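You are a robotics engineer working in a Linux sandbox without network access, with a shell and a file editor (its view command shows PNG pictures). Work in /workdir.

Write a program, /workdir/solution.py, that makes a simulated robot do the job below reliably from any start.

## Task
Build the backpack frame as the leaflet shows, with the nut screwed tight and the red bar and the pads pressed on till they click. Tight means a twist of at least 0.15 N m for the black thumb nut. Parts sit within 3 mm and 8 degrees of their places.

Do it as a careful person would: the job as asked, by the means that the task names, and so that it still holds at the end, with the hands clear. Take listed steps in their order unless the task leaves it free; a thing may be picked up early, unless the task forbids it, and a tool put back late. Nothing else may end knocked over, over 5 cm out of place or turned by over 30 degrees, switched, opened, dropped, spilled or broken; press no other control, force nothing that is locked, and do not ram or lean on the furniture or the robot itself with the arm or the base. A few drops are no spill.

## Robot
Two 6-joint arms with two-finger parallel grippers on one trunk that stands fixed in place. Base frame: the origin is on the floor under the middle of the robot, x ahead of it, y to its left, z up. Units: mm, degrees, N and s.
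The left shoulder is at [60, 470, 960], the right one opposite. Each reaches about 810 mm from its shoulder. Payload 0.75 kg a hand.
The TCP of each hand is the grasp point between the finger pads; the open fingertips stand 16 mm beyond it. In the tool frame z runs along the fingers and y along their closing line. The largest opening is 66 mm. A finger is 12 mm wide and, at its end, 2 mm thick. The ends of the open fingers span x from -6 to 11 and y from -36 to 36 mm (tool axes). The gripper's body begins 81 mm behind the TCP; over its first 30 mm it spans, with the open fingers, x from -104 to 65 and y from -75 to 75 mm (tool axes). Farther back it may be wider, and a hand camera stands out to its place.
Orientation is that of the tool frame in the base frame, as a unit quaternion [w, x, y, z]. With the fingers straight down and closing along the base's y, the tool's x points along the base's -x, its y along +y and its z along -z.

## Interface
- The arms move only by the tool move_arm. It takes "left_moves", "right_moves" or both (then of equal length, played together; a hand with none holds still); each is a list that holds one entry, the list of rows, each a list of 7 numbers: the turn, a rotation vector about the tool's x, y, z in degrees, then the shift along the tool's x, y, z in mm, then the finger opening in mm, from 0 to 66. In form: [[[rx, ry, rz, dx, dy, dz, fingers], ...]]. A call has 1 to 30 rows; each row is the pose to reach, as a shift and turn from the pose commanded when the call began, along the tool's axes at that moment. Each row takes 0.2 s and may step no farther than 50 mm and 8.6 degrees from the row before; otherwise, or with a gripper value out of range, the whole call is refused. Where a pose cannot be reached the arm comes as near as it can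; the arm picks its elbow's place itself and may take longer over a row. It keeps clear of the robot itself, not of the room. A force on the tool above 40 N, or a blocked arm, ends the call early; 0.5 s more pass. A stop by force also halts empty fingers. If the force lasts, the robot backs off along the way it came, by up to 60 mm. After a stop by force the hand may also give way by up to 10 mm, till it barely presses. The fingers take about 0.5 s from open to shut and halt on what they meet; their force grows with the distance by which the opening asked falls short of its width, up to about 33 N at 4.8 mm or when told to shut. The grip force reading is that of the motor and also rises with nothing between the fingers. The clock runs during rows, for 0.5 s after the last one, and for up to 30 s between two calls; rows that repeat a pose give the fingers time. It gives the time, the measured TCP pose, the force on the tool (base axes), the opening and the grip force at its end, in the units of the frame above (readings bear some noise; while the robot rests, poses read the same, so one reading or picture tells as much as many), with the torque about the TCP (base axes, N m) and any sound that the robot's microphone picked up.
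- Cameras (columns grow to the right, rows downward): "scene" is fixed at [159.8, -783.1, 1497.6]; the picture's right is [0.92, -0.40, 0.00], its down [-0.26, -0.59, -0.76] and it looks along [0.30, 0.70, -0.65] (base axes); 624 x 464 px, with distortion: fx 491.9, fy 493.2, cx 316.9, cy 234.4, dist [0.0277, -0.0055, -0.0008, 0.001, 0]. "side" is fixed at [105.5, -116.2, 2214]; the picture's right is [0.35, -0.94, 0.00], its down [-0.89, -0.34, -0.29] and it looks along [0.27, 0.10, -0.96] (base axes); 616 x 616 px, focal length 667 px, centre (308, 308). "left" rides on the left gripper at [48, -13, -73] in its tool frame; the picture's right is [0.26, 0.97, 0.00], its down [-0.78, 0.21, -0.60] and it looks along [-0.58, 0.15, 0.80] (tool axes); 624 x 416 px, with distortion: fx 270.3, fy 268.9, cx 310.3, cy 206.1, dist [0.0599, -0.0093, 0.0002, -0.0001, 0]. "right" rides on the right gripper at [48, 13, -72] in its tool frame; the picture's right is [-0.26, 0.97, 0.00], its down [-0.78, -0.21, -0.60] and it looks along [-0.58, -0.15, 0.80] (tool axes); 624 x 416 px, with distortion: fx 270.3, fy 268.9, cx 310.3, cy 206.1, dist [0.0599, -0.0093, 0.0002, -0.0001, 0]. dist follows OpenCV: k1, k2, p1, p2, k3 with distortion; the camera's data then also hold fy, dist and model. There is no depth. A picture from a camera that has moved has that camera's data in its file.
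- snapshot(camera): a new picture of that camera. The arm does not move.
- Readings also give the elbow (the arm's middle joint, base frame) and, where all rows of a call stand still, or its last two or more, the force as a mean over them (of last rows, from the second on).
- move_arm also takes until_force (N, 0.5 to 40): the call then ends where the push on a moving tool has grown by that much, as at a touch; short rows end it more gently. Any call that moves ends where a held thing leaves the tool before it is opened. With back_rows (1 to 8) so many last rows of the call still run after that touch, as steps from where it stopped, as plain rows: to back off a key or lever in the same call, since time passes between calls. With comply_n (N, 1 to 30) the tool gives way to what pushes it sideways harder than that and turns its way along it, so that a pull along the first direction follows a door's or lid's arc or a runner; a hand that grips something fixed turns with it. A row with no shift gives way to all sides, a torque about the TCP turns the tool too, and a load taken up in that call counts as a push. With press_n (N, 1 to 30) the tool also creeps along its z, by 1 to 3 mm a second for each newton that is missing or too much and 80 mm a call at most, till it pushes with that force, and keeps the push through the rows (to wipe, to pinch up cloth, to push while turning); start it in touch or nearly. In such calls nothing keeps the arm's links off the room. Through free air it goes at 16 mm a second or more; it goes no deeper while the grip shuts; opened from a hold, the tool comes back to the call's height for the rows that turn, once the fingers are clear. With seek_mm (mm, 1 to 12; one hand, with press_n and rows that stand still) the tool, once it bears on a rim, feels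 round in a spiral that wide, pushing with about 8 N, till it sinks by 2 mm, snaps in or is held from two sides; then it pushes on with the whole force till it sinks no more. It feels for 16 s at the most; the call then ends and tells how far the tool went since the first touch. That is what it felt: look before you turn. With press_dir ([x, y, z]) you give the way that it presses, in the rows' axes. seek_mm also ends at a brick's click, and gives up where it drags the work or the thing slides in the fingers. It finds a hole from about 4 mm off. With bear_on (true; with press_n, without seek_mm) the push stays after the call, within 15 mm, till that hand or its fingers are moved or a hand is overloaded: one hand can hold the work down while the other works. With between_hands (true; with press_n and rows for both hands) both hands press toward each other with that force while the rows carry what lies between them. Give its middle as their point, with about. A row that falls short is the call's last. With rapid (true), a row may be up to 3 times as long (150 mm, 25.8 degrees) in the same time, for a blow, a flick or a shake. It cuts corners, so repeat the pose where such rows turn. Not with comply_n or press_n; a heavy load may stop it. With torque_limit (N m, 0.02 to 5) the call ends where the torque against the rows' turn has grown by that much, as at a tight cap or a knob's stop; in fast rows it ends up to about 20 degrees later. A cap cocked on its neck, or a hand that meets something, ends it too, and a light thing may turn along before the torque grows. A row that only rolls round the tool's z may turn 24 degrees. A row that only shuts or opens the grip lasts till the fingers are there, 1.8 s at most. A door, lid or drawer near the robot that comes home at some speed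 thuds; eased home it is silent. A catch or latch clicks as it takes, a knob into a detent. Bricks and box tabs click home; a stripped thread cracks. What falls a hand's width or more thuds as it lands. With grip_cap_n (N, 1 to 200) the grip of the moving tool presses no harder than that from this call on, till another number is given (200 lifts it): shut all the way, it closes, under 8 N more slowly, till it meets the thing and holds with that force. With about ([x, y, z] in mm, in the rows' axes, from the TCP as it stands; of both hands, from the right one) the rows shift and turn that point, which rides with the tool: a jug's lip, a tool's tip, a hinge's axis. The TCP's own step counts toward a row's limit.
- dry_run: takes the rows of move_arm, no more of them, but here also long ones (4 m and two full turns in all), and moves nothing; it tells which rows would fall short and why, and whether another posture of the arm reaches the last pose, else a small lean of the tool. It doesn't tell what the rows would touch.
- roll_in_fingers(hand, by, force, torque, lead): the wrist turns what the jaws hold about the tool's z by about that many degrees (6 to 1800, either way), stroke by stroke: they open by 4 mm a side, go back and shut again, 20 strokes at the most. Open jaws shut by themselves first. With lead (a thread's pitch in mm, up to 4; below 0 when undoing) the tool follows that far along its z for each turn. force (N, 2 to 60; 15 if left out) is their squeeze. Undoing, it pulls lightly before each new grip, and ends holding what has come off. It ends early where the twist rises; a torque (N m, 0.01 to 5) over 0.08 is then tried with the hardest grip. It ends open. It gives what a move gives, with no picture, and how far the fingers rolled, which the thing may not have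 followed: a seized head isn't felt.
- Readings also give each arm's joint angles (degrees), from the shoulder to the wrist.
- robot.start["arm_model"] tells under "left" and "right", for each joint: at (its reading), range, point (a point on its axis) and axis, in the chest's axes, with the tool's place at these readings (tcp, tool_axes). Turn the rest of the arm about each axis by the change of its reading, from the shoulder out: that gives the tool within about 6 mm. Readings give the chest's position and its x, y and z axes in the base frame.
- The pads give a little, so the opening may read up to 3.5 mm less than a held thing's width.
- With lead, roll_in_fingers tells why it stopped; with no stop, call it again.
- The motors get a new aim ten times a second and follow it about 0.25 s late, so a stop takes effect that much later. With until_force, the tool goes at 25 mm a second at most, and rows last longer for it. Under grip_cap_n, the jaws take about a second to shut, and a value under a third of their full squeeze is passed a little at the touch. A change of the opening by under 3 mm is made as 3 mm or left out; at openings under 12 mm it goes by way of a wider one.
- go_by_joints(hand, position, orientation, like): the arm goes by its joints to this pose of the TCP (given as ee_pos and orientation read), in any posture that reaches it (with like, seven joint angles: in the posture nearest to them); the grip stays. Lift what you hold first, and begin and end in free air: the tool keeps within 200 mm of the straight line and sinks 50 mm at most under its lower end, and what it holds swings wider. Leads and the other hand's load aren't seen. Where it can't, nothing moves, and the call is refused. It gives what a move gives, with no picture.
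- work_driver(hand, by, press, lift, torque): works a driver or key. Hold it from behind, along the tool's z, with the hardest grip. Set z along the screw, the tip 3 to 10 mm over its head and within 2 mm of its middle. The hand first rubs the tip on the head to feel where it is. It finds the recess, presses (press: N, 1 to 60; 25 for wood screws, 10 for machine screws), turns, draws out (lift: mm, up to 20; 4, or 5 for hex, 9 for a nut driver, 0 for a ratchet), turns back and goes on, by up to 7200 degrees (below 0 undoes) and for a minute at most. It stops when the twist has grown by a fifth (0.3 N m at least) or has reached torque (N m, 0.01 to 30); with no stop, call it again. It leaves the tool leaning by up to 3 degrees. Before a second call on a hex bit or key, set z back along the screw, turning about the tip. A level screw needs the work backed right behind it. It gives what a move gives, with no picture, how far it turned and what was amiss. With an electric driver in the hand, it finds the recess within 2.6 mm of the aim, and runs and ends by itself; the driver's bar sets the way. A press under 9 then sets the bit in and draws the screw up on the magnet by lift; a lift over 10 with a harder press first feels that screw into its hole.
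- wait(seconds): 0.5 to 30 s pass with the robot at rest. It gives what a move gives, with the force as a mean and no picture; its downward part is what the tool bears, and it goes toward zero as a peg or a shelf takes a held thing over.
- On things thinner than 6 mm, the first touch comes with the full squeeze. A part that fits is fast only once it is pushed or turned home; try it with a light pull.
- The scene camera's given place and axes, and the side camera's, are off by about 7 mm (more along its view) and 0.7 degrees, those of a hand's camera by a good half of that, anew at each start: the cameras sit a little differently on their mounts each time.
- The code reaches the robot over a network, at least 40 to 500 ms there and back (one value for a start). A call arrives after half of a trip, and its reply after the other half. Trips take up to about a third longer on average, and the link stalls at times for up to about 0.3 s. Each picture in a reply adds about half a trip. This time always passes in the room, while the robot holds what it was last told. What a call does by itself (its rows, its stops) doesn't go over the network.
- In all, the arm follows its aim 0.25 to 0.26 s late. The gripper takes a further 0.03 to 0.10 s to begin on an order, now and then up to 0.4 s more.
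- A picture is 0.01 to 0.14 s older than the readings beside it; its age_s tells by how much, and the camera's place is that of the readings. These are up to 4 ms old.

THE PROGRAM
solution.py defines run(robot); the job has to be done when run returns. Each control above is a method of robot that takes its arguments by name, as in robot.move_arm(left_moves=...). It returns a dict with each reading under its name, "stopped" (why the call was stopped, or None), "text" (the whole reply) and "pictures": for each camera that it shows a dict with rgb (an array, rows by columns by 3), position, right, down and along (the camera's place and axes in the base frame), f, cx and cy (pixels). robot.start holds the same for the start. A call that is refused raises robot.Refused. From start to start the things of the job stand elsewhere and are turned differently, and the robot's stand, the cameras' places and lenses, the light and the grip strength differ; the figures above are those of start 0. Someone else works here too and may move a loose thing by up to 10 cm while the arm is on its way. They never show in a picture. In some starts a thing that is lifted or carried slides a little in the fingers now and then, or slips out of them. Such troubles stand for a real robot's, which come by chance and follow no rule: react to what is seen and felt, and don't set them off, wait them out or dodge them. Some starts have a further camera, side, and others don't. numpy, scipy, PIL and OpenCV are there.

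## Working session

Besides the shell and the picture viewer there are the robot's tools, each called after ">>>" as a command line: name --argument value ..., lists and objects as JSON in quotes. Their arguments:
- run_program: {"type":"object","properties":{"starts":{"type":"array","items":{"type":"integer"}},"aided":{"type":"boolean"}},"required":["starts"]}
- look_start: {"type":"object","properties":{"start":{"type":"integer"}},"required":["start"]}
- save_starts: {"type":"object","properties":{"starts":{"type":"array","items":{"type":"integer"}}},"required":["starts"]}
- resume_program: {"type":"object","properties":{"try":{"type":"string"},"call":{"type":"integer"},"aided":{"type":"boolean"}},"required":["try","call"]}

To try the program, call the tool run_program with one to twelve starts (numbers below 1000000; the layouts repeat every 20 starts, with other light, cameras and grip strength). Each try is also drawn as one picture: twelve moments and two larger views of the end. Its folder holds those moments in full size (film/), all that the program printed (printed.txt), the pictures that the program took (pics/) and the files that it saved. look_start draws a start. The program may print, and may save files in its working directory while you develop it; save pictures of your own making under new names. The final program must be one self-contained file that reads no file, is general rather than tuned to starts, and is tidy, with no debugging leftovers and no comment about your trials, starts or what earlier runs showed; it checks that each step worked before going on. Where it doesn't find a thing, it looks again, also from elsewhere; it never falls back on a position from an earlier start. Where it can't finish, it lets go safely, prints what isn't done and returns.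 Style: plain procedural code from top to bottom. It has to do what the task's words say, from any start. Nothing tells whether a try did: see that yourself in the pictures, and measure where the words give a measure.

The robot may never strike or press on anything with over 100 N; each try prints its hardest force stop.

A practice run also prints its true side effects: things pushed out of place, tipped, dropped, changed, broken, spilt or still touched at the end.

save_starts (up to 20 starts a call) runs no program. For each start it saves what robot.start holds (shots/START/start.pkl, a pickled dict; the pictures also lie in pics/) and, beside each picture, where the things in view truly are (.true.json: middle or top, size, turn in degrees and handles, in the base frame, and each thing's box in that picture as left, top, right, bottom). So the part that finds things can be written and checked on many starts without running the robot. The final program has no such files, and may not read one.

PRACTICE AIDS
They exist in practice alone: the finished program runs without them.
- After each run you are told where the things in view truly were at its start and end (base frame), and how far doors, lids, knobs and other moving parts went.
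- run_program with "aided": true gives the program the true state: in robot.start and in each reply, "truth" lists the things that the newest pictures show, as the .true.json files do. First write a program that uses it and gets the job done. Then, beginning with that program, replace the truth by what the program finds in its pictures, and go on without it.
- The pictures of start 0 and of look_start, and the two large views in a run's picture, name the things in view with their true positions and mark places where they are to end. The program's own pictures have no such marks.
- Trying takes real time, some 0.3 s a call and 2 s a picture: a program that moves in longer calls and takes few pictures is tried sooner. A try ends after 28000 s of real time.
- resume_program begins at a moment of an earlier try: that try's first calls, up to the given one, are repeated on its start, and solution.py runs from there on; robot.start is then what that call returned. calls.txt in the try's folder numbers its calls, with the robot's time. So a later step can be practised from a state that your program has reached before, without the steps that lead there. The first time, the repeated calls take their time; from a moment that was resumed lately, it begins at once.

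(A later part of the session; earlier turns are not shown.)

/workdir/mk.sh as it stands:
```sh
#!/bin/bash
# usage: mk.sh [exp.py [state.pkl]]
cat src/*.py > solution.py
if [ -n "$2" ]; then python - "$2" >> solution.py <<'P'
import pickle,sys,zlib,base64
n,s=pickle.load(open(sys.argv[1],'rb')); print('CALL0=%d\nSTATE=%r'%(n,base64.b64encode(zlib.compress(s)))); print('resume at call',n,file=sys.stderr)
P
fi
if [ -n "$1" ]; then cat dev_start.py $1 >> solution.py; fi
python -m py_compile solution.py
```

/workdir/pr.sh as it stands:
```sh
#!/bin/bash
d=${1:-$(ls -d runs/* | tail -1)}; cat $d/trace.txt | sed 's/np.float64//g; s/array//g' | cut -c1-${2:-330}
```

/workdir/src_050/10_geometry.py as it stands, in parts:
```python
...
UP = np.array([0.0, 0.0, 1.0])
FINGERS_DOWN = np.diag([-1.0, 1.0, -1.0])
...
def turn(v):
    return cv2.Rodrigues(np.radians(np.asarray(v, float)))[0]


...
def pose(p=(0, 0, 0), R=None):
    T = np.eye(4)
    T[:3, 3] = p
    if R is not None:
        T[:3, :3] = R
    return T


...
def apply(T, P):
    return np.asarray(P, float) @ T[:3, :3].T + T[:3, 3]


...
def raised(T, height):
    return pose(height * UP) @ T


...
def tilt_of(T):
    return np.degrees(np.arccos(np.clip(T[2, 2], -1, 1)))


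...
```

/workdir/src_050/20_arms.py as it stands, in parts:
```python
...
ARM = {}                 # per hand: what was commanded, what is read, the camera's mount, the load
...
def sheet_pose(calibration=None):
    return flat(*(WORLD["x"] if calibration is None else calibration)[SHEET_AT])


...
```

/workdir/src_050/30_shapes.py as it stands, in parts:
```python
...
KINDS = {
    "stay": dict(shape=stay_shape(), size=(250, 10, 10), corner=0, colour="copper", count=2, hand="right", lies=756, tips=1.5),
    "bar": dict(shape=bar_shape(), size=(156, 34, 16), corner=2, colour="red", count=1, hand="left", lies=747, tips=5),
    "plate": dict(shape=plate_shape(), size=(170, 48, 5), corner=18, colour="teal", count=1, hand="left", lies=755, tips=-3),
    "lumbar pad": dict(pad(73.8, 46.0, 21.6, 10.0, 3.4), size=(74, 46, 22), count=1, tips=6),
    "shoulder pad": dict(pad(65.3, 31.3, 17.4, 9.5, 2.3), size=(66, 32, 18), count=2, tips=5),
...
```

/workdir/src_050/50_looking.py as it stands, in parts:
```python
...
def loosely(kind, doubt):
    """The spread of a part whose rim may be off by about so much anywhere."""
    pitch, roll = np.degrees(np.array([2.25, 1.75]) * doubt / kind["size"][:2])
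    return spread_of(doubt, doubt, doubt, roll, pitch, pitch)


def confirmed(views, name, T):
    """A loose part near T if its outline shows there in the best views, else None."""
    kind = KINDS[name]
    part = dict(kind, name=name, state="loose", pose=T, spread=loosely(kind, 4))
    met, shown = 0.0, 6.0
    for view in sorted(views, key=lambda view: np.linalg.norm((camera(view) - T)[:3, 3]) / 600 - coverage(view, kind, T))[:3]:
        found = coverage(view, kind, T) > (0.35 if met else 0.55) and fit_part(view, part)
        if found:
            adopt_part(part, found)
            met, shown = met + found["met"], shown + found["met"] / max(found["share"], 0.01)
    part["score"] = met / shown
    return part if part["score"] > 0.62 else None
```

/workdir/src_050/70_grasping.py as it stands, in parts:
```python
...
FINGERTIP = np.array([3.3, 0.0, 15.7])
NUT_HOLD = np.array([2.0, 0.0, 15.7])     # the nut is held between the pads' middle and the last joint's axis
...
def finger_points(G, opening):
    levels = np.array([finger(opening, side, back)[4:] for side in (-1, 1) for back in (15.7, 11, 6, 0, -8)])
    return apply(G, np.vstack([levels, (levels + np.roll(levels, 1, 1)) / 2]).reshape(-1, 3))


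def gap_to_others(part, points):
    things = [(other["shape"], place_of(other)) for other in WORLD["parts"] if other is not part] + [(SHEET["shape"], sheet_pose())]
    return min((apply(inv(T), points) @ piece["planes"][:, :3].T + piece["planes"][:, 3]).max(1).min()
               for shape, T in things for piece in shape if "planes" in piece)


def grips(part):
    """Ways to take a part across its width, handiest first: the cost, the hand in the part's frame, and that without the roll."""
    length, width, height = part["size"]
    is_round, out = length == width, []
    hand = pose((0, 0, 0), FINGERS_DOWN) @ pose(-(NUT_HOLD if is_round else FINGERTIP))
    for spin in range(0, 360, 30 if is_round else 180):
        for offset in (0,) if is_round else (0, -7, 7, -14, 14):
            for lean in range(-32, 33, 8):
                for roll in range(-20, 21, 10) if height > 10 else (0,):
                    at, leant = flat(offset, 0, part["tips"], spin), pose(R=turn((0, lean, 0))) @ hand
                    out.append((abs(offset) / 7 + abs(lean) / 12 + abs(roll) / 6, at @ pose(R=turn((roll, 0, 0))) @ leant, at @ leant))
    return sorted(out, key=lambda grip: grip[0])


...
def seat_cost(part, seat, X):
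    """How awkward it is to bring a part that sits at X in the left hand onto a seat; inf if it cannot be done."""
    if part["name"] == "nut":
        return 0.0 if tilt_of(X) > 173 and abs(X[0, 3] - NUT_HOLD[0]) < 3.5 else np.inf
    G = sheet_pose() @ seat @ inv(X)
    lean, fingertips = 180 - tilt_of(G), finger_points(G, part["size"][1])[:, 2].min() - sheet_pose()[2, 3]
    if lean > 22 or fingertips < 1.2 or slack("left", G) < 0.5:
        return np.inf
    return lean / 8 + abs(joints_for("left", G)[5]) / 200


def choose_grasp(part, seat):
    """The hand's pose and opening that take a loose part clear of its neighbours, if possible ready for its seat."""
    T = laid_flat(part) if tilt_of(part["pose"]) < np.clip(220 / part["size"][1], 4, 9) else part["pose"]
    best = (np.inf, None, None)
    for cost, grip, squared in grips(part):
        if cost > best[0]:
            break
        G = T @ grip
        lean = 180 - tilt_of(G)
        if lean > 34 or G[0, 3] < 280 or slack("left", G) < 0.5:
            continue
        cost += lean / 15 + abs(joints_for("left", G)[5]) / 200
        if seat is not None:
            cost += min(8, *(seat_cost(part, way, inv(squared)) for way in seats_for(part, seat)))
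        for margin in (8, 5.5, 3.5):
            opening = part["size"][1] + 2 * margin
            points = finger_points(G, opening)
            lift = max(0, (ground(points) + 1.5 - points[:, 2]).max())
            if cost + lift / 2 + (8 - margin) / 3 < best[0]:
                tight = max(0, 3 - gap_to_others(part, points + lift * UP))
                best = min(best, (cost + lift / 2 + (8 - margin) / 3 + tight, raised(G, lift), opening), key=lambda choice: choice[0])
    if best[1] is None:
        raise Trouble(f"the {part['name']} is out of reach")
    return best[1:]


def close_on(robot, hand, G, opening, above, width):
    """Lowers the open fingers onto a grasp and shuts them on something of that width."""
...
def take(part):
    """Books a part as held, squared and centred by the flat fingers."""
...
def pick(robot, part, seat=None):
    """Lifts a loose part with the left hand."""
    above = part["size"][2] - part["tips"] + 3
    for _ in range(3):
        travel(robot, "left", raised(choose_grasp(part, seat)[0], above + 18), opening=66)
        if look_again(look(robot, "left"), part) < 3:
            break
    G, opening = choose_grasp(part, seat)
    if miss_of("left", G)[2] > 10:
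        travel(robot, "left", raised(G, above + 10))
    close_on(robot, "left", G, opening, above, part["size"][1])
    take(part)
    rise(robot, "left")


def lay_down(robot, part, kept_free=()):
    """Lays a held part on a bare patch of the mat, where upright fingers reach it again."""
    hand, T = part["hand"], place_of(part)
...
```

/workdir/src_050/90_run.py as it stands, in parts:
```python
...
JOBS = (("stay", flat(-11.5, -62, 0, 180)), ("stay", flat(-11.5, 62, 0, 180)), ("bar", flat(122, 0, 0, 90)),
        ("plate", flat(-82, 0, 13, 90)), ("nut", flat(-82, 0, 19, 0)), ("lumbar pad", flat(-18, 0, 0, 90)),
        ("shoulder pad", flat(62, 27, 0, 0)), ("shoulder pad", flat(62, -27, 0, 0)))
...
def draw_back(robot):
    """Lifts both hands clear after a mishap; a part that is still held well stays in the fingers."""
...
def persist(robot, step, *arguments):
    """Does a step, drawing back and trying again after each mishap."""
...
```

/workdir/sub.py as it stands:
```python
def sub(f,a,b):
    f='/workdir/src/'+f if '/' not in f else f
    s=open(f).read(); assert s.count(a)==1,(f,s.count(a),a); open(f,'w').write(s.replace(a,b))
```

```bash
cd /workdir && ls runs | tail -12 && cat dev_start.py drop.py && ./pr.sh runs/051_*174* 200 | grep -n -i "nut" | head -150
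```

```text
050_start166
050_start167
050_start168
050_start169
051_start170
051_start171
051_start172
051_start173
051_start174
051_start175
051_start176
051_start177
import pickle, time, base64, zlib, traceback
np.set_printoptions(suppress=True,linewidth=170,precision=1,floatmode='fixed',sign=' ')
TN={'stay':'frame stay','bar':'top bar','plate':'hip plate','nut':'thumb nut','lumbar pad':'lumbar','shoulder pad':'shoulder','sheet':'frame sheet'}
TRACE=open('trace.txt','w',buffering=1); _print=print
def print(*a):
    _print(*a,file=TRACE)
    if str(a[0]).startswith(('Try','Stop','The','Trace')): _print(*a)
class Rec:
    def __init__(s,robot): s.r=robot; s.start=robot.start; s.Refused=robot.Refused; s.log=[]; s.n=globals().get('CALL0',0); s.truth=None; s.t=0; s.F=None; s.tq=[]
    def __getattr__(s,name):
        def f(**k):
            try: rep=getattr(s.r,name)(**k)
            except s.r.Refused as e: print('   < REFUSED',name,e); s.n+=1; raise
            s.n+=1; s.t=rep.get('t',s.t)
            if name=='snapshot': s.truth=rep.get('truth'); s.log.append((s.n,name,k,dict(rep),state(False)))
            else:
                s.tq.append(rep['left_wrist_torque'][2])
                s.F={h:np.array(rep[h+'_force']) for h in HANDS}
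                x=[l for l in rep['text'].split('\n') if not l.startswith(('left_','right_','chest','t:','left joints','right joints')) and l.strip()]
                if globals().get('VERBOSE'): note(dict(rep,heard='')); h=VERBOSE; print('      .',s.n,name,'w',rep[h+'_gripper_width'],'gf',rep[h+'_gripper_force'],'tcp',(inv(sheet_pose())@tool(h))[:3,3],'q5 %.0f'%ARM[h]['read'][5],'F',s.F[h],'tq',rep[h+'_wrist_torque'])
                if x or rep.get('stopped'): print('   <',s.n,name,x,'w',rep['left_gripper_width'],rep['right_gripper_width'])
            return rep
        return f
def state(full=True):
    W={k:v for k,v in WORLD.items() if k!='views' and (full or k in('x','P','parts'))}
    A={h:dict(a) for h,a in ARM.items()}
    keep=[(p,p.pop('shape')) for p in WORLD.get('parts',[])]
    try: return pickle.dumps((W,A))
    finally:
        for p,sh in keep: p['shape']=sh
def check(name):
    pickle.dump((R.n,state()),open(f'state_{name}.pkl','wb')); print('checkpoint',name,R.n,'t',R.t)
def restore(robot):
    W,A=pickle.loads(zlib.decompress(base64.b64decode(STATE))); WORLD.update(W); ARM.update(A); WORLD['views']=[]
    for p in WORLD['parts']: p.update(KINDS[p['name']])
def tru(name): return ' '.join('%s/%s/%s'%([round(c) for c in t['centre']],round(t.get('yaw',0)),t.get('tilt')) for t in (R.truth or []) if TN[name] in t['name'])
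def pp(T): return '%s/%.1f/%.1f'%(T[:3,3],yaw_of(T),tilt_of(T))
def brief(f): return 'none' if not f else '%d %.2f %s'%(f['met'],f['share'],f['x'])
def trace(name,after=None,before=None):
    g=globals(); f=g[name]
    def w(*a,**k):
        if before: before(*a,**k)
        r=f(*a,**k)
        if after: after(r,*a,**k)
        return r
    g[name]=w
LAST={}
trace('fit_sheet',lambda r,*a: LAST.update(sheet=r)); trace('fit_part',lambda r,*a,**k: LAST.update(part=r))
trace('see_sheet',lambda r,*a: print('   %d sheet'%R.n,r,brief(LAST.get('sheet')),'->',WORLD['x'][SHEET_AT],tru('sheet')))
trace('see_held',lambda r,v,p: print('   %d held'%R.n,r,brief(LAST['part']),'X',p['pose'][:3,3],p['pose'][:2,2]*57,'w',ARM[p['hand']]['width'],'|',tru(p['name']) if p['name']!='stay' else ''))
trace('look_again',lambda r,v,p: print('   %d again'%R.n,p['name'],brief(LAST['part']),'%.1f'%r,pp(p['pose']),'|',tru(p['name'])))
trace('seated',lambda r,rb,p,s: print('   %d seated'%R.n,brief(LAST['part']),r,'|',tru(p['name'])))
trace('watch_stay',lambda r,rb,p: print('   %d stay'%R.n,brief(LAST['part']),*stay_ends(p),'F',R.F['right']))
trace('sight_tip',lambda r,rb,p: print('   %d stay'%R.n,brief(LAST['part']),*stay_ends(p),'tip sighted',tru('stay')))
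trace('see_both',lambda r,rb,p,s: print('      off',offset(p,s)))
trace('slide',before=lambda rb,P: print('  slide',P[0],P[-1],len(P)))
trace('close_on',lambda r,rb,h,G,o,ab,w: print('   %d grip'%R.n,'miss',np.array(miss_of(h,G)),'open',o,'lean %.0f'%(180-tilt_of(G)),'w',ARM[h]['width'],'q5 %.0f'%ARM[h]['read'][5]))
trace('lower',lambda r,rb,p,s,*a: print('   %d lowered'%R.n,offset(p,s),'F',R.F['left'],'q5 %.0f'%ARM['left']['read'][5]))
trace('turn_nut',lambda r,rb,f,s,*a: print('   %d turned %s'%(R.n,r),' '.join('%.2f'%t for t in R.tq[-6:-1] if f>5),'q5 %.0f'%ARM['left']['read'][5],'tcp',(inv(sheet_pose())@tool('left'))[:3,3]))
trace('release',before=lambda rb,p,*a: print('   %d release'%R.n,pp(inv(sheet_pose())@place_of(p))))
trace('lay_down',lambda r,rb,p,*a: print('  laid down',p['name'],pp(p['pose'])))
trace('search_sheet',before=lambda *a: print('  search sheet'))
trace('survey',lambda r,rb,h,names,*a: print('  survey',h,len(r),*['\n     %s %s %.2f'%(p['name'],pp(p['pose']),p['score']) for p in WORLD['parts'] if p['name'] in names and p['state']=='loose']))
def _job(rb,step,*a):
    if step is fit_next: WORLD['job']=8-len(a[0]); print('====',a[0][0][0]); check('job%d'%WORLD['job'])
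    if step is put_sheet_back: WORLD['job']=8; check('job8')
trace('persist',before=_job)
real_run=run
def run(robot):
    global R
    R=Rec(robot)
    try:
        if 'STATE' not in globals(): real_run(R)
        else:
            restore(R); note(R.start)
            if 'main' in globals(): main(R)
            else:
                for k in range(WORLD['job'],globals().get('UNTIL',8)): persist(R,fit_next,JOBS[k:])
                if 'UNTIL' not in globals(): persist(R,put_sheet_back); persist(R,withdraw)
    except Exception: print(traceback.format_exc())
    finally: pickle.dump(R.log,open('log.pkl','wb'))
TESTED={}; _follow=follow; DROPS={2:1,4:2,5:2,6:2,7:2}
def follow(robot,hand,poses,opening=None):
    global RNG
    if 'RNG' not in globals(): RNG=np.random.default_rng(int(R.start['pictures']['left']['rgb'][::9,::9].sum()))
    part=ARM[hand]['holds']; job=WORLD.get('job')
    if part and part['name']==JOBS[min(job,7)][0] and TESTED.get(job,0)<DROPS.get(job,0) and lowest(part)>770 and np.linalg.norm((poses[-1]-poses[0])[:2,3])>10 and not globals().get('NODROP'):
        TESTED[job]=TESTED.get(job,0)+1
        k=min(int(RNG.random()**0.7*1.15*len(poses))+1,len(poses))
        _follow(robot,hand,poses[:k],opening)
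        print('Trying a drop of the',part['name'],'at',k,'of',len(poses),pp(inv(sheet_pose())@place_of(part)),'call',R.n)
        send(robot,hand,[ARM[hand]['command']],ARM[hand]['width']+6,rest=3)
        send(robot,hand,[ARM[hand]['command']],0)
        raise Mishap('drop failed')
    _follow(robot,hand,poses,opening)
_survey=survey
def survey(robot,hand,names,near=None):
    try: return _survey(robot,hand,names,near)
    finally:
        if near is not None: print('   truth now',names[0],tru(names[0]))
def real_run(robot):
    persist(robot, look_round)
    for done in range(len(JOBS)):
        try: persist(robot, fit_next, JOBS[done:])
        except Trouble as t:
            name=JOBS[done][0]; print('Stopped job',done,name,t)
            try: persist(robot,withdraw)
            except Trouble as t: print('Stopped withdraw',t); return
            if not missing(name):
                ps=[p for p in WORLD['parts'] if p['name']==name and (p['state']=='loose' or name=='nut')]
                p=max(ps,key=lambda p:p.get('tries',-1)); p.update(pose=place_of(p),state='loose'); p.update(state='fitted',pose=inv(sheet_pose())@p['pose'])
            else: KINDS[name]['count']-=1
    persist(robot, put_sheet_back); persist(robot,withdraw)
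7:     nut [ 620.8  215.2  748.3]/0.1/34.9 0.70
119:==== nut
121:   287 again nut 22 0.48 [ 0.6  0.9  0.3 -0.4  0.3 -0.0] 1.4 [ 621.7  216.3  748.4]/0.6/34.3 | [627, 211, 752]/82/36
124:Trying a drop of the nut at 3 of 9 [-227.1  127.4   51.9]/65.1/30.8 call 301
125:Trying again: the nut slipped out of the fingers
127:     nut [ 624.4  184.9  743.6]/0.0/1.1 0.88
128:   truth now nut [630, 181, 746]/-2/180
129:   313 again nut 31 0.59 [ 0.1  0.6  0.3 -9.3  3.1 -0.0] 2.6 [ 625.3  184.9  741.2]/0.0/1.2 | [630, 181, 746]/-2/180
131:Trying again: the nut is not where it was
133:     nut [ 638.0  184.5  742.9]/0.0/1.0 0.84
134:   truth now nut 
135:   329 again nut 31 0.58 [ 0.2  1.1  0.4 -9.3  4.6 -0.0] 2.5 [ 639.1  184.7  740.6]/-0.0/1.7 | 
137:Trying again: the nut is not where it was
139:     nut [ 654.1  184.4  743.1]/0.8/3.7 0.85
140:   truth now nut [659, 181, 746]/19/180
141:   347 again nut 38 0.75 [ 0.4 -1.1 -0.0  5.6  2.5  0.0] 1.8 [ 654.8  183.9  741.5]/0.8/1.0 | [659, 181, 746]/19/180
143:Trying again: the nut is not where it was
145:     nut [ 665.3  180.3  742.7]/0.0/0.4 0.87
146:   truth now nut [671, 176, 746]/22/180
147:   364 again nut 32 0.57 [-0.8  0.2 -0.8 -6.7 -3.8 -0.0] 2.8 [ 666.5  180.1  740.1]/0.0/0.9 | [671, 176, 746]/22/180
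150:Trying a drop of the nut at 8 of 11 [-197.1  113.2   48.3]/40.5/1.8 call 372
151:Trying again: the nut slipped out of the fingers
153:     nut [ 571.4  181.2  744.3]/0.5/3.0 0.86
154:   truth now nut [577, 179, 746]/-11/180
155:   383 again nut 35 0.68 [-0.2 -0.3 -0.7 -0.1  0.1 -0.0] 2.5 [ 571.9  180.8  741.8]/0.6/1.4 | [577, 179, 746]/-11/180
187:Trying again: the nut does not run down its thread
206:Trying again: the nut does not run down its thread
207:Stopped job 4 nut a step failed again and again
```

```bash
cd /workdir && ./pr.sh runs/051_start174 200 | sed -n 119,215p
```

```text
==== nut
checkpoint job4 284 t 506.1
   287 again nut 22 0.48 [ 0.6  0.9  0.3 -0.4  0.3 -0.0] 1.4 [ 621.7  216.3  748.4]/0.6/34.3 | [627, 211, 752]/82/36
   297 grip miss [ 3.2 -3.2  0.9] open 41 lean 31 w 23.4 q5 -16
   299 held True 41 1.00 [ 3.0 -0.2 -1.1 -1.7 -4.1 -0.0] X [ 5.9 -0.2 24.2] [-27.3   1.7] w 23.4 | [628, 215, 796]/76/31
Trying a drop of the nut at 3 of 9 [-227.1  127.4   51.9]/65.1/30.8 call 301
Trying again: the nut slipped out of the fingers
  survey left 2 
     nut [ 624.4  184.9  743.6]/0.0/1.1 0.88
   truth now nut [630, 181, 746]/-2/180
   313 again nut 31 0.59 [ 0.1  0.6  0.3 -9.3  3.1 -0.0] 2.6 [ 625.3  184.9  741.2]/0.0/1.2 | [630, 181, 746]/-2/180
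Trying again: the fingers did not close as they should
Trying again: the nut is not where it was
  survey left 2 
     nut [ 638.0  184.5  742.9]/0.0/1.0 0.84
   truth now nut 
   329 again nut 31 0.58 [ 0.2  1.1  0.4 -9.3  4.6 -0.0] 2.5 [ 639.1  184.7  740.6]/-0.0/1.7 | 
Trying again: the fingers did not close as they should
Trying again: the nut is not where it was
  survey left 2 
     nut [ 654.1  184.4  743.1]/0.8/3.7 0.85
   truth now nut [659, 181, 746]/19/180
   347 again nut 38 0.75 [ 0.4 -1.1 -0.0  5.6  2.5  0.0] 1.8 [ 654.8  183.9  741.5]/0.8/1.0 | [659, 181, 746]/19/180
Trying again: the fingers did not close as they should
Trying again: the nut is not where it was
  survey left 2 
     nut [ 665.3  180.3  742.7]/0.0/0.4 0.87
   truth now nut [671, 176, 746]/22/180
   364 again nut 32 0.57 [-0.8  0.2 -0.8 -6.7 -3.8 -0.0] 2.8 [ 666.5  180.1  740.1]/0.0/0.9 | [671, 176, 746]/22/180
   368 grip miss [ 2.4 -2.5  0.6] open 41 lean 24 w 24.3 q5 4
   370 held True 42 1.00 [ 1.5  0.2 -1.0  0.3  0.1  0.0] X [  5.8   0.2  22.0] [-22.8  -0.3] w 24.3 | [668, 177, 789]/21/179
Trying a drop of the nut at 8 of 11 [-197.1  113.2   48.3]/40.5/1.8 call 372
Trying again: the nut slipped out of the fingers
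  survey left 2 
     nut [ 571.4  181.2  744.3]/0.5/3.0 0.86
   truth now nut [577, 179, 746]/-11/180
   383 again nut 35 0.68 [-0.2 -0.3 -0.7 -0.1  0.1 -0.0] 2.5 [ 571.9  180.8  741.8]/0.6/1.4 | [577, 179, 746]/-11/180
   389 grip miss [ 0.4  1.6  0.4] open 41 lean 0 w 24.3 q5 -4
   391 held True 41 0.92 [ 0.2 -0.0 -2.1 -0.5  2.2  0.0] X [ 1.4 -0.0 19.7] [-0.4  0.5] w 24.3 | [579, 179, 794]/-11/180
   393 sheet True 123 0.94 [ 0.3  0.0  0.1 -0.0 -0.0 -0.1] -> [ 415.6   14.8  742.8 -103.6] [419, 14, 755]/-104/0
   393 held True 37 0.85 [ 0.1 -0.0 -0.0  0.2 -1.0  0.0] X [ 1.3 -0.1 19.7] [ 0.5  0.4] w 24.3 | [437, 92, 796]/-86/180
      off [ 1.9 -1.7 27.5 -0.4 -0.7 -0.2]
   397 sheet True 30 1.00 [ 0.0 -0.4 -0.1 -0.0 -0.0  0.1] -> [ 415.4   14.8  742.8 -103.6] [419, 14, 755]/-104/0
   397 held True 33 0.79 [-0.5 -0.2  0.6 -0.7  1.1 -0.0] X [ 1.8 -0.2 19.1] [-0.5  1.1] w 24.3 | [439, 93, 783]/93/179
      off [-0.3 -0.7 15.4 -0.9  0.3  0.1]
   401 lowered [-0.1  0.4  5.0 -1.1  0.5  0.2] F [ 1.3 -1.0  2.2] q5 -124
   402 sheet True 27 1.00 [ 0.1 -0.7  0.1 -0.0 -0.0  0.1] -> [ 414.9   14.9  742.8 -103.5] [419, 14, 755]/-104/0
   402 held True 33 0.89 [ 0.3 -0.1 -0.4 -0.9  0.5  0.0] X [ 1.6 -0.3 19.5] [-1.0  2.0] w 24.3 | [439, 94, 772]/93/180
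      off [ -0.3   0.3   4.5  -1.5  -3.1 178.7]
   406 turned False  q5 139 tcp [-83.6  -1.6  38.7]
   410 sheet True 160 0.89 [-1.8 -0.4  0.3 -0.1 -0.0  0.2] -> [ 415.0   16.7  742.9 -103.3] [418, 16, 755]/-104/0
   410 seated 39 0.86 [-0.6  0.3 -6.3  0.0  0.0  0.0] [-0.4  0.2  1.4  0.0 -0.0  0.0] | [438, 95, 768]/-170/180
   418 grip miss [ 0.7  0.1  0.2] open 44 lean 0 w 24.0 q5 -123
   434 turned False 0.11 0.11 0.15 0.12 0.11 q5 136 tcp [-81.3  -1.0  39.3]
   438 sheet True 165 0.87 [ 0.1  0.0  0.3 -0.0 -0.1 -0.1] -> [ 415.1   16.7  742.9 -103.4] [418, 15, 755]/-104/0
   438 seated 38 0.81 [ 0.3 -0.0 -0.5  0.0  0.0 -0.0] [-0.2  0.1  0.9  0.0 -0.0  0.0] | [438, 95, 768]/-70/180
   447 grip miss [ 0.4  1.3  0.4] open 44 lean 0 w 23.4 q5 -123
   464 turned False 0.13 0.09 0.15 0.12 0.08 q5 140 tcp [-81.1  -2.3  38.7]
   468 sheet True 159 0.90 [ 0.2 -0.5  0.1 -0.1 -0.0 -0.1] -> [ 414.7   16.6  742.9 -103.5] [418, 15, 755]/-104/0
   468 seated 37 0.79 [-0.0  0.1 -0.0 -0.0 -0.0  0.0] [-0.2  0.2  0.9 -0.0 -0.0 -0.0] | [438, 95, 768]/27/180
   474 grip miss [ 0.5 -0.3  0.6] open 44 lean 0 w 24.3 q5 -123
   491 turned False 0.17 0.12 0.19 0.07 0.15 q5 136 tcp [-80.9  -1.8  40.3]
   495 sheet True 153 0.97 [ 0.3  0.3  0.1 -0.1 -0.0  0.1] -> [ 415.0   16.2  742.9 -103.5] [418, 15, 755]/-104/0
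   495 seated 40 0.85 [ 0.3 -0.4 -0.2  0.0 -0.0 -0.0] [-0.0 -0.1  0.7  0.0 -0.0  0.0] | [438, 94, 768]/128/180
   500 grip miss [ 0.1  0.5  0.4] open 44 lean 0 w 24.3 q5 -124
   517 turned False 0.11 0.15 0.11 0.15 0.08 q5 140 tcp [-81.1  -2.6  39.9]
   521 sheet True 155 0.96 [ 0.2 -0.1  0.2 -0.0 -0.0 -0.1] -> [ 415.0   16.1  743.0 -103.5] [418, 15, 755]/-104/0
   521 seated 39 0.83 [ 0.1  0.1  0.0 -0.0 -0.0  0.0] [ 0.0 -0.0  0.8  0.0 -0.0 -0.0] | [438, 94, 768]/-135/180
Trying again: the nut does not run down its thread
   525 sheet True 161 0.97 [ 0.1 -0.1 -0.0 -0.1 -0.0 -0.0] -> [ 415.0   16.0  742.9 -103.6] [418, 15, 755]/-104/0
   525 seated 41 0.90 [ 0.1 -0.0 -0.2 -0.0 -0.0 -0.0] [ 0.1 -0.0  0.5  0.0 -0.0 -0.0] | [438, 94, 768]/-135/180
   530 grip miss [ 0.7  0.6  0.3] open 44 lean 0 w 24.0 q5 -123
   546 turned False 0.09 0.07 0.10 0.14 0.15 q5 136 tcp [-81.3  -2.2  38.4]
   550 sheet True 156 0.92 [-0.1 -0.3  0.2 -0.1 -0.0  0.0] -> [ 414.8   16.2  743.0 -103.6] [418, 15, 755]/-104/0
   550 seated 38 0.83 [-0.1  0.2  0.1 -0.0  0.0  0.0] [ 0.0  0.1  0.7  0.0 -0.0 -0.0] | [438, 94, 768]/-37/180
   557 grip miss [ 0.5  0.5  0.2] open 44 lean 0 w 23.7 q5 -124
   572 turned False 0.13 0.13 0.10 0.10 0.11 q5 136 tcp [-81.2  -2.0  39.2]
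   576 sheet True 156 0.90 [ 0.3 -0.1  0.0 -0.1 -0.0 -0.1] -> [ 414.8   16.0  743.0 -103.6] [418, 15, 755]/-104/0
   576 seated 39 0.84 [-0.3  0.2 -0.0 -0.0 -0.0  0.0] [-0.2  0.3  0.7 -0.0 -0.1 -0.0] | [439, 94, 768]/65/180
   581 grip miss [ 0.7 -0.2  0.2] open 44 lean 0 w 24.0 q5 -123
   598 turned False 0.11 0.15 0.19 0.05 0.10 q5 136 tcp [-81.0  -1.2  40.0]
   602 sheet True 159 0.91 [ 0.2  0.6  0.2 -0.0 -0.0  0.0] -> [ 415.4   15.6  743.0 -103.6] [418, 15, 755]/-104/0
   602 seated 38 0.81 [ 0.2 -0.3  0.1  0.0  0.0 -0.0] [-0.0  0.1  0.7  0.0 -0.1 -0.0] | [438, 94, 768]/167/180
   608 grip miss [ 1.0 -0.3  0.3] open 44 lean 0 w 24.3 q5 -123
   625 turned False 0.16 0.18 0.09 0.12 0.09 q5 136 tcp [-80.6  -1.4  40.3]
   629 sheet True 159 0.93 [ 0.3  0.2  0.1 -0.1 -0.0 -0.1] -> [ 415.6   15.3  743.0 -103.7] [419, 14, 755]/-104/0
   629 seated 38 0.82 [ 0.1 -0.1  0.0  0.0 -0.0 -0.0] [ 0.0  0.0  0.7  0.0 -0.0  0.0] | [439, 93, 768]/-92/180
Trying again: the nut does not run down its thread
Stopped job 4 nut a step failed again and again
==== lumbar pad
checkpoint job5 631 t 1061.5
   634 again lumbar pad 88 0.99 [ 0.1  3.6 -2.2  9.1  0.2 -0.1] 3.1 [ 413.2  213.8  747.1]/165.4/16.7 | [418, 210, 757]/-105/17
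   636 again lumbar pad 104 0.98 [ 0.0  1.8 -0.2  9.8  0.1 -0.1] 0.3 [ 413.3  213.8  746.8]/165.3/16.4 | [418, 210, 757]/-105/17
   641 grip miss [ 1.3  1.5  0.3] open 62 lean 16 w 45.1 q5 -42
   643 held True 223 0.95 [ 0.5 -0.2 -0.8 -0.3 -0.2 -0.0] X [  2.5   0.2  21.0] [-0.0 -0.3] w 45.1 | [419, 207, 807]/-106/16
Trying a drop of the lumbar pad at 2 of 7 [-140.4  -32.6   52.4]/-90.9/12.1 call 644
Trying again: the lumbar pad slipped out of the fingers
```

```bash
cd /workdir && ./pr.sh runs/051_start174 170 | sed -n '215,330p' | grep -v "sheet True\|held True\|off \[" ; ./pr.sh runs/051_start175 170 | sed -n '/==== lumbar/,/==== shoulder/p' | grep -v "sheet True\|held True\|off \["
```

```text
Trying again: the lumbar pad slipped out of the fingers
  survey left 2 
     lumbar pad [ 418.0  186.2  743.5]/167.2/3.0 0.64
   truth now lumbar pad [423, 185, 753]/-104/6
   655 again lumbar pad 61 0.65 [-0.7  1.5 -3.6  1.0  1.5  0.2] 1.8 [ 418.4  185.4  741.9]/166.6/6.9 | [423, 185, 753]/-104/6
   661 grip miss [ 1.9  1.7  0.1] open 62 lean 4 w 45.4 q5 -33
Trying a drop of the lumbar pad at 1 of 7 [-143.2  -34.8   45.1]/-90.2/0.8 call 664
Trying again: the lumbar pad slipped out of the fingers
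  survey left 2 
     lumbar pad [ 419.6  160.9  747.4]/-14.2/12.4 0.71
   truth now lumbar pad [424, 160, 764]/-105/15
   675 again lumbar pad 57 0.56 [-1.4 -3.0  0.5  6.7  2.6  2.9] 5.4 [ 417.3  161.7  752.2]/-14.3/14.1 | [424, 160, 764]/-105/15
   677 again lumbar pad 52 0.52 [ 1.1 -1.6 -1.0  8.1  1.9  2.9] 0.5 [ 416.9  161.4  752.5]/-14.3/14.2 | [424, 160, 764]/-105/15
   686 grip miss [ 0.9  0.5  0.4] open 57.0 lean 14 w 45.1 q5 -23
   702 lowered [ 0.9 -0.9  2.5 -0.2 -0.2  0.1] F [ 1.4 -1.0  2.0] q5 -41
   < 704 move_arm ['heard: snap'] w 45.1 65.9
   704 release [-17.3   0.5   0.8]/90.1/0.2
==== shoulder pad
checkpoint job6 706 t 1179.6
  slide [ 415.0   15.7 -103.6] [ 455.0   55.7 -168.6] 14
   718 grip miss [ 0.4  0.7  0.3] open 32 lean 0 w 19.2 q5 43
Trying again: the shoulder pad is not where it was
  survey left 2 
     shoulder pad [ 490.6  432.9  742.7]/166.2/0.7 0.92 
     shoulder pad [ 454.1  320.9  749.6]/92.9/2.5 0.87
   truth now shoulder pad [459, 319, 757]/-88/0 [497, 432, 749]/-15/0
   734 again shoulder pad 65 0.76 [-0.8  1.5 -1.0  8.0  1.6  0.0] 0.8 [ 453.8  321.2  749.0]/92.4/2.2 | [459, 319, 757]/-88/0 [497, 432, 749]/-15/0
   741 grip miss [ 2.0  1.9  0.2] open 48 lean 0 w 31.0 q5 63
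Trying a drop of the shoulder pad at 13 of 17 [ 34.5 -34.9  48.3]/-23.7/0.4 call 744
Trying again: the shoulder pad slipped out of the fingers
  survey left 2 
     shoulder pad [ 490.6  432.9  742.7]/166.2/0.7 0.92 
     shoulder pad [ 413.3   68.7  748.4]/151.8/11.3 0.69
   truth now shoulder pad [419, 68, 759]/-29/10 [497, 432, 749]/-15/0
   756 again shoulder pad 48 0.61 [ 0.2  0.4  1.0 16.1 -4.8 -1.5] 0.7 [ 412.9   68.4  749.0]/151.7/12.2 | [419, 68, 759]/-29/10 [497, 432, 749]/-15/0
   762 grip miss [ 0.8  0.2  0.1] open 48 lean 12 w 31.4 q5 -16
Trying a drop of the shoulder pad at 7 of 9 [ 58.8  18.1  48.8]/-9.1/2.9 call 765
Trying again: the shoulder pad slipped out of the fingers
  survey left 2 
     shoulder pad [ 490.6  432.9  742.7]/166.2/0.7 0.92 
     shoulder pad [ 401.3   31.5  747.6]/2.8/16.6 0.86
   truth now shoulder pad [405, 32, 758]/2/20 [497, 432, 749]/-15/0
   776 again shoulder pad 78 0.91 [ 0.5  0.5  1.5  9.2  0.7  0.3] 1.7 [ 401.8   31.1  749.1]/2.9/18.1 | [405, 32, 758]/2/20 [497, 432, 749]/-15/0
   780 grip miss [ 1.6  1.1  0.3] open 48 lean 18 w 31.4 q5 -42
   792 lowered [-0.4 -0.6  2.1 -0.2  0.1 -0.1] F [-5.8  8.0  5.7] q5 -66
   < 794 move_arm ['heard: snap'] w 31.4 65.9
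   794 release [ 61.9  28.6   0.6]/-180.0/0.4
==== shoulder pad
checkpoint job7 796 t 1332.2
   799 again shoulder pad 64 0.76 [ 0.0  1.4 -2.2  8.0  3.6  1.1] 1.8 [ 489.8  433.8  741.3]/166.1/2.7 | [405, 16, 753]/11/0 [497, 432, 749]/-15/0
   804 grip miss [ 1.5  1.1  0.4] open 48 lean 0 w 31.0 q5 5
Trying a drop of the shoulder pad at 16 of 16 [ 65.5 -22.7  45.8]/-0.2/0.0 call 807
Trying again: the shoulder pad slipped out of the fingers
  survey left 2 
     shoulder pad [ 388.1   64.9  748.6]/9.1/20.6 0.77
   truth now shoulder pad [405, 16, 753]/11/0 [392, 60, 759]/8/22
   819 again shoulder pad 70 0.77 [ 0.1 -1.2  2.8 22.4 -3.2 -0.6] 0.9 [ 387.7   64.8  749.3]/9.2/21.3 | [405, 16, 753]/11/0 [392, 60, 759]/8/22
Trying again: the fingers did not close as they should
   832 again shoulder pad 51 0.62 [ 1.1 -1.0 -0.5  1.3 -2.7 -0.3] 9.6 [ 389.9   56.5  749.8]/10.2/26.8 | [402, 23, 753]/9/0 [390, 61, 760]/10/90
   836 again shoulder pad 60 0.69 [-1.2  3.3  3.7 -1.0  0.9  0.4] 4.6 [ 388.2   60.6  750.7]/10.6/27.6 | [402, 23, 753]/9/0 [390, 61, 760]/10/90
   838 again shoulder pad 57 0.68 [-0.4  0.3  1.1  1.4  0.3  0.1] 0.9 [ 388.2   61.4  751.1]/10.1/25.8 | [402, 23, 753]/9/0 [390, 61, 760]/10/90
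Trying again: the fingers did not close as they should
   846 again shoulder pad 52 0.63 [ -1.1  -0.7  -1.9 -10.0  -0.8  -0.1] 12.1 [ 385.0   73.0  749.2]/10.1/32.8 | [399, 30, 753]/8/0 [388, 64, 760]/9/90
   850 again shoulder pad 53 0.68 [-0.2 -0.3 -0.5  0.3  0.2  0.2] 12.1 [ 386.4   63.6  748.6]/10.2/27.7 | [399, 30, 753]/8/0 [388, 64, 760]/9/90
   854 again shoulder pad 46 0.55 [ 0.3 -1.1 -0.1 -0.4 -0.6 -0.3] 13.1 [ 384.8   73.6  748.5]/10.4/38.0 | [399, 30, 753]/8/0 [388, 64, 760]/9/90
Trying again: the fingers came down on something
   869 again shoulder pad 53 0.63 [-0.8 -5.7 -4.3  4.1 -0.1  0.0] 16.6 [ 386.9   57.2  746.5]/10.5/23.9 | [401, 26, 753]/8/0 [390, 61, 760]/10/90
   873 again shoulder pad 49 0.62 [ 0.9 -0.3 -0.6 -7.4  0.3  0.1] 12.2 [ 386.6   69.4  747.5]/10.4/31.0 | [401, 26, 753]/8/0 [390, 61, 760]/10/90
   877 again shoulder pad 52 0.66 [-0.5 -4.4 -3.0 -3.4 -0.6 -0.5] 13.9 [ 388.5   55.7  746.7]/10.3/31.3 | [401, 26, 753]/8/0 [390, 61, 760]/10/90
Trying again: the fingers came down on something
   886 again shoulder pad 55 0.67 [  1.0  -2.7   1.4 -10.0  -2.0  -0.2] 2.8 [ 389.5   54.6  749.2]/11.2/38.4 | [402, 25, 753]/8/0 [390, 60, 760]/10/90
Trying again: the fingers came down on something
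   898 again shoulder pad 51 0.63 [  0.9  -2.7   0.2 -10.7   0.8   0.1] 13.4 [ 387.4   66.7  748.4]/11.4/28.7 | [403, 24, 753]/9/0 [391, 58, 760]/10/90
   902 again shoulder pad 53 0.66 [ 0.1 -0.5  0.2  1.0 -0.3 -0.8] 11.1 [ 389.1   57.9  748.8]/10.8/27.0 | [403, 24, 753]/9/0 [391, 58, 760]/10/90
   906 again shoulder pad 44 0.51 [ 0.1 -0.3  2.1  3.4 -2.0 -0.2] 12.9 [ 387.1   67.8  749.3]/11.0/37.5 | [403, 24, 753]/9/0 [391, 58, 760]/10/90
Trying again: the fingers came down on something
   919 again shoulder pad 50 0.60 [ 1.1 -4.1 -3.5  5.0 -1.9 -1.1] 2.8 [ 386.8   70.5  750.0]/11.0/47.1 | [404, 23, 753]/9/0 [392, 57, 760]/11/90
Trying again: the fingers came down on something
   935 again shoulder pad 53 0.66 [-0.1 -3.9 -1.9  0.6  2.5 -5.0] 15.0 [ 389.5   55.8  748.4]/5.3/27.4 | [405, 22, 753]/9/0 [393, 61, 760]/5/90
   940 again shoulder pad 51 0.61 [ 1.7  2.2  2.4 -1.8 -2.6 -0.1] 3.5 [ 390.9   58.8  749.4]/6.5/29.7 | [405, 22, 753]/9/0 [393, 61, 760]/5/90
   942 again shoulder pad 51 0.61 [ 0.5 -1.2  0.1 -3.5 -2.5 -1.9] 0.9 [ 391.0   58.1  749.9]/6.0/31.7 | [405, 22, 753]/9/0 [393, 61, 760]/5/90
Trying again: the fingers did not close as they should
   952 again shoulder pad 57 0.65 [ 0.8 -4.7 -0.4  2.5 -6.6 -0.9] 4.0 [ 392.0   54.5  751.3]/8.4/26.4 | [406, 16, 753]/9/0 [396, 54, 760]/5/90
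   954 again shoulder pad 54 0.60 [-0.4 -0.4  1.0  0.4 -3.6 -2.7] 0.6 [ 391.5   54.6  751.3]/8.2/25.8 | [406, 16, 753]/9/0 [396, 54, 760]/5/90
Trying again: the fingers did not close as they should
Stopped job 7 shoulder pad a step failed again and again
checkpoint job8 964 t 1619.0
  slide [ 456.1   57.6 -168.3] [566.1  27.6 -88.3] 17
   972 grip miss [ 0.2  0.4  0.3] open 32 lean 0 w 19.2 q5 125
  slide [ 513.0   23.0 -114.5] [563.0  33.0 -89.5] 6
   985 grip miss [ 0.4 -0.4  0.4] open 32 lean 0 w 19.2 q5 76
==== lumbar pad
checkpoint job5 414 t 865.1
   417 again lumbar pad 61 0.64 [-0.1 -1.1 -0.9  3.8  1.0  0.1] 1.2 [ 407.5  381.0  747.4]/89.0/2.0 | [407, 381, 759]/-1/0
   421 grip miss [ 1.8 -0.0  0.4] open 62 lean 0 w 45.1 q5 74
Trying a drop of the lumbar pad at 3 of 10 [-129.3 -130.5   47.2]/-129.9/0.4 call 424
Trying again: the lumbar pad slipped out of the fingers
  survey left 2 
     lumbar pad [ 432.0  311.1  746.1]/116.0/4.5 0.85
   truth now lumbar pad [433, 310, 757]/26/4
   435 again lumbar pad 61 0.64 [-0.1 -0.6  0.4  3.6 -0.4 -0.6] 0.9 [ 432.9  311.3  746.2]/115.7/6.5 | [433, 310, 757]/26/4
   440 grip miss [ 0.9  0.3  0.2] open 62 lean 6 w 45.2 q5 31
Trying a drop of the lumbar pad at 6 of 7 [-31.3 -17.7  47.3]/-94.8/0.8 call 443
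Trying again: the lumbar pad slipped out of the fingers
  survey left 2 
     lumbar pad [ 468.2  165.3  747.4]/145.4/13.0 0.90
   truth now lumbar pad [469, 167, 760]/55/14
   455 again lumbar pad 52 0.55 [-0.2 -2.7 -0.8  2.1  0.8  0.2] 1.5 [ 467.8  165.0  748.7]/145.4/14.4 | [469, 167, 760]/55/14
Trying again: the fingers came down on something
   461 again lumbar pad 47 0.53 [-1.1 -3.0 -0.8  1.0  0.9  0.4] 0.9 [ 468.5  164.3  748.7]/145.4/14.4 | [470, 166, 760]/55/14
Trying again: the fingers came down on something
   468 again lumbar pad 49 0.53 [-1.0 -2.7  0.3  7.7 -0.2 -0.2] 1.8 [ 469.9  163.2  748.6]/145.4/14.4 | [472, 165, 760]/55/14
Trying again: the fingers came down on something
   474 again lumbar pad 47 0.52 [-1.9 -3.1 -0.7  1.2  0.7  0.3] 1.7 [ 471.2  162.1  748.7]/145.4/14.6 | [473, 164, 760]/55/14
Trying again: the fingers came down on something
   480 again lumbar pad 49 0.53 [-0.8 -3.0  0.8  7.8 -0.2 -0.0] 1.4 [ 472.3  161.3  748.9]/145.5/14.6 | [474, 163, 760]/55/14
Trying again: the fingers came down on something
   486 again lumbar pad 49 0.53 [-0.5 -3.0  1.0  7.3  0.0 -0.1] 1.3 [ 473.3  160.4  748.7]/145.5/14.5 | [475, 162, 760]/55/14
Trying again: the fingers came down on something
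   492 again lumbar pad 48 0.52 [-1.4 -2.6  0.5  8.1 -0.7 -0.4] 2.2 [ 475.0  159.0  748.9]/145.4/14.6 | [477, 161, 760]/55/14
Trying again: the fingers came down on something
   497 again lumbar pad 47 0.52 [-1.3 -2.9 -0.6  1.4  0.9  0.5] 1.1 [ 475.8  158.2  749.1]/145.5/14.5 | [478, 160, 760]/56/14
Trying again: the fingers came down on something
Stopped job 5 lumbar pad a step failed again and again
==== shoulder pad
```

```bash
cd /workdir && cp -r src src_052 && python - <<'P'
from sub import sub
sub('70_grasping.py','''    is_round, out = length == width, []
    hand = pose((0, 0, 0), FINGERS_DOWN) @ pose(-(NUT_HOLD if is_round else FINGERTIP))
''','''    is_round, out = length == width, []
    pivot = 4.0 * is_round * UP     # leaning fingers must still meet a round part at its widest
    hand = pose(-pivot, FINGERS_DOWN) @ pose(-(NUT_HOLD if is_round else FINGERTIP))
''')
sub('70_grasping.py','''pose(R=turn((0, lean, 0))) @ hand
''','''pose(pivot, turn((0, lean, 0))) @ hand
''')
sub('70_grasping.py','''def gap_to_others(''','''def fingertips(G, opening):
    return apply(G, [FINGERTIP + (0, side * opening / 2, 0) for side in (-1, 1)])


def gap_to_others(''')
sub('70_grasping.py','''            if cost + lift / 2 + (8 - margin) / 3 < best[0]:
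                tight = max(0, 3 - gap_to_others(part, points + lift * UP))
                best = min(best, (cost + lift / 2 + (8 - margin) / 3 + tight, raised(G, lift), opening), key=lambda choice: choice[0])
''','''            again = sum(max(0, 3 - np.linalg.norm(fingertips(G, opening) - spot, axis=1).min() / 4) for spot in part["missed at"])
            total = cost + lift / 2 + (8 - margin) / 3 + again
            if total < best[0]:
                tight = max(0, 3 - gap_to_others(part, points + lift * UP))
                best = min(best, (total + tight, raised(G, lift), opening), key=lambda choice: choice[0])
''')
sub('70_grasping.py','''    close_on(robot, "left", G, opening, above, part["size"][1])
    take(part)
''','''    try:
        close_on(robot, "left", G, opening, above, part["size"][1])
    except Mishap:
        part["missed at"] += list(fingertips(G, opening))
        raise
    take(part)
''')
sub('50_looking.py','''    part = dict(kind, name=name, state="loose", pose=T, spread=loosely(kind, 4))
''','''    part = dict(kind, name=name, state="loose", pose=T, spread=loosely(kind, 4), misses=[])
''')
sub('70_grasping.py','''    lean, fingertips = 180 - tilt_of(G), finger_points(G, part["size"][1])[:, 2].min() - sheet_pose()[2, 3]
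    if lean > 22 or fingertips < 1.2 or''','''    lean, gap = 180 - tilt_of(G), finger_points(G, part["size"][1])[:, 2].min() - sheet_pose()[2, 3]
    if lean > 22 or gap < 1.2 or''')
s=open('src/70_grasping.py').read().replace('part["missed at"]','part["misses"]'); open('src/70_grasping.py','w').write(s)
s=open('dev_start.py').read().replace("p.update(KINDS[p['name']])","p.update(KINDS[p['name']]); p.setdefault('misses',[])"); open('dev_start.py','w').write(s)
P
cat mkstate.py; cat > exp.py <<'P'
def main(R):
    ARM['left'].update(lost=True); draw_back(R); persist(R,fit_next,JOBS[5:])
P
python mkstate.py runs/051_start175 455 && ./mk.sh exp.py st.pkl
```

```text
"""mkstate.py run call: a full state for resuming just after the snapshot with that number"""
import pickle,sys,glob
run,n=sys.argv[1],int(sys.argv[2])
best=max((pickle.load(open(f,'rb')) for f in glob.glob(f'runs/{run}/state_job*.pkl')),key=lambda s:(s[0]<=n,s[0]))
W,A=pickle.loads(best[1])
st=[e[4] for e in pickle.load(open(f'runs/{run}/log.pkl','rb')) if e[0]==n][0]
W2,A=pickle.loads(st); W.update(W2)
pickle.dump((n,pickle.dumps((W,A))),open('st.pkl','wb'))Traceback (most recent call last):
  File "/workdir/mkstate.py", line 4, in <module>
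    best=max((pickle.load(open(f,'rb')) for f in glob.glob(f'runs/{run}/state_job*.pkl')),key=lambda s:(s[0]<=n,s[0]))
ValueError: max() iterable argument is empty
```

```bash
cd /workdir && python mkstate.py 051_start175 455 && ./mk.sh exp.py st.pkl
```

```text
resume at call 455
```

>>> resume_program --try "051_start175" --call 455 --aided true

```text
start 175: the program ran to its end; ended at 1086 s after 73 calls; force stops 0; side effects: none; picture: runs/052_start175/film.png
truly, at the start (base frame, mm): frame stay middle [551.0, -286.0, 761.0], turned 66.0 degrees; frame stay middle [526.0, -340.0, 761.0], turned 66.0 degrees; teal hip plate middle [588.0, 471.0, 758.0], turned -91.0 degrees; red top bar middle [592.0, 386.0, 756.0], turned -91.0 degrees; black thumb nut middle [507.0, 331.0, 752.0], turned -142.0 degrees; shoulder pad middle [457.0, 475.0, 757.0], turned -91.0 degrees; shoulder pad middle [377.0, 466.0, 757.0], turned 162.0 degrees; lumbar pad middle [407.0, 381.0, 759.0], turned -1.0 degrees; backpack frame sheet middle [520.0, 130.0, 755.0], turned -90.0 degrees; pad board middle [528.0, 427.0, 748.0], turned -91.0 degrees; stay board middle [538.0, -314.0, 750.0], turned -114.0 degrees
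truly, at the end (base frame, mm): frame stay middle [423.0, 168.0, 749.0], turned 146.0 degrees; frame stay middle [524.0, 98.0, 749.0], turned 145.0 degrees; teal hip plate middle [515.0, 193.0, 759.0], turned -125.0 degrees; red top bar middle [399.0, 25.0, 752.0], turned -124.0 degrees; black thumb nut middle [515.0, 193.0, 768.0], turned -170.0 degrees; shoulder pad middle [457.0, 475.0, 757.0], turned -91.0 degrees; shoulder pad middle [377.0, 466.0, 757.0], turned 163.0 degrees; lumbar pad middle [479.0, 141.0, 755.0], turned 55.0 degrees; backpack frame sheet middle [468.0, 126.0, 755.0], turned -125.0 degrees; stay board middle [538.0, -314.0, 750.0], turned -114.0 degrees; pad board middle [528.0, 427.0, 748.0], turned -91.0 degrees; teal cord lock barrel middle [660.0, -595.0, 764.0], turned -90.0 degrees; leaflet middle [853.0, 22.0, 873.0], turned -86.0 degrees; red cord lock barrel middle [720.0, -595.0, 764.0], turned -90.0 degrees; barrel block middle [720.0, -595.0, 746.0], turned -90.0 degrees
Trying again: the fingers came down on something
Trying again: the fingers came down on something
Trying again: the fingers came down on something
Trying again: the fingers came down on something
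Trying again: the lumbar pad does not show in the fingers
```

```bash
cd /workdir && ./pr.sh runs/052_start175 200 | head -60; ls runs/052_start175/pics | head -40
```

```text
==== lumbar pad
checkpoint job5 457 t 948.8
   459 again lumbar pad 50 0.54 [ 0.4 -2.6  1.2  8.9  0.2 -0.1] 1.5 [ 467.7  164.9  748.8]/145.3/14.2 | [469, 167, 760]/55/14
Trying again: the fingers came down on something
   467 again lumbar pad 38 0.46 [-0.8 -2.7 -1.3  1.2  0.3  0.0] 0.9 [ 468.5  164.4  748.4]/145.3/14.1 | [470, 167, 760]/55/14
Trying again: the fingers came down on something
   473 again lumbar pad 57 0.60 [-2.5 -2.7 -0.6  2.1  0.3  0.2] 2.3 [ 470.2  162.9  748.7]/145.4/14.5 | [472, 165, 760]/55/14
Trying again: the fingers came down on something
   478 again lumbar pad 57 0.61 [-1.1 -2.5 -1.2  2.7  0.4  0.0] 0.9 [ 470.9  162.4  748.7]/145.4/14.6 | [473, 164, 760]/55/14
Trying again: the fingers came down on something
   484 again lumbar pad 46 0.53 [ 0.9 -2.8  4.2 15.2 -0.4 -0.4] 3.9 [ 470.7  164.3  752.1]/145.0/12.2 | [473, 164, 760]/55/14
   488 again lumbar pad 37 0.40 [-0.6  1.8  0.7  2.8 -1.4  0.2] 3.6 [ 471.1  161.7  749.7]/145.5/14.7 | [473, 164, 760]/55/14
   492 again lumbar pad 45 0.52 [ 1.1 -2.9  3.4 14.3  0.4  0.1] 3.3 [ 470.5  164.0  752.0]/145.1/12.8 | [473, 164, 760]/55/14
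   498 grip miss [ 2.5 -1.1  0.4] open 62 lean 8 w 47.3 q5 -10
   500 held False 101 0.49 [-2.5  1.2 -1.1  1.9  2.6  0.9] X [ 4.2 -0.1 22.8] [-0.3  0.4] w 47.3 | [474, 163, 804]/55/4
   503 release [ -66.1 -147.7    1.8]/-86.0/7.6
  laid down lumbar pad [ 380.0  266.0  740.0]/150.0/0.0
Trying again: the lumbar pad does not show in the fingers
   507 again lumbar pad 70 0.74 [-1.1  0.8  0.7  4.2  1.1  0.6] 1.3 [ 380.4  264.9  740.6]/150.3/0.2 | [381, 264, 751]/60/0
   514 grip miss [ 0.3  0.6  0.2] open 62 lean 0 w 45.1 q5 -5
   516 held True 170 0.86 [-0.4 -0.0 -1.2  0.4  0.5  0.1] X [  2.8   0.0  22.3] [ 0.3  0.4] w 45.1 | [381, 263, 801]/60/0
   518 sheet True 86 0.80 [ 0.5  3.6  0.1  0.1 -0.0  0.1] -> [ 466.8  127.6  743.0 -123.9] [469, 126, 755]/-125/0
   518 held True 149 0.75 [ 0.1 -0.4 -0.1 -0.5  0.0  0.3] X [  2.9   0.4  22.4] [ 0.3 -0.1] w 45.1 | [476, 144, 802]/56/0
      off [ 3.1 -1.2 46.9 -0.5  0.1  0.5]
   521 sheet True 100 0.94 [ 0.6  1.6  0.3  0.1 -0.0 -0.5] -> [ 467.5  126.5  743.0 -124.4] [469, 126, 755]/-125/0
   521 held True 125 0.63 [-0.1  0.1  0.0  0.1  0.1 -0.0] X [  2.8   0.3  22.4] [ 0.4  0.0] w 45.1 | [478, 142, 768]/56/0
      off [ 0.8 -0.7 13.6  0.1  0.1  0.6]
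   525 lowered [-0.8  0.3  1.6  0.1 -0.0 -0.0] F [-0.4  0.3  5.9] q5 -5
   < 526 move_arm ['heard: snap'] w 45.1 66.0
   526 release [-18.2   0.6   0.4]/-90.0/0.2
509_left.json
509_left.png
513_left.json
513_left.png
522_left.json
522_left.png
528_left.json
528_left.png
533_left.json
533_left.png
539_left.json
539_left.png
543_left.json
543_left.png
548_left.json
548_left.png
556_left.json
556_left.png
563_left.json
563_left.png
572_left.json
572_left.png
575_left.json
575_left.png
578_left.json
578_left.png
```

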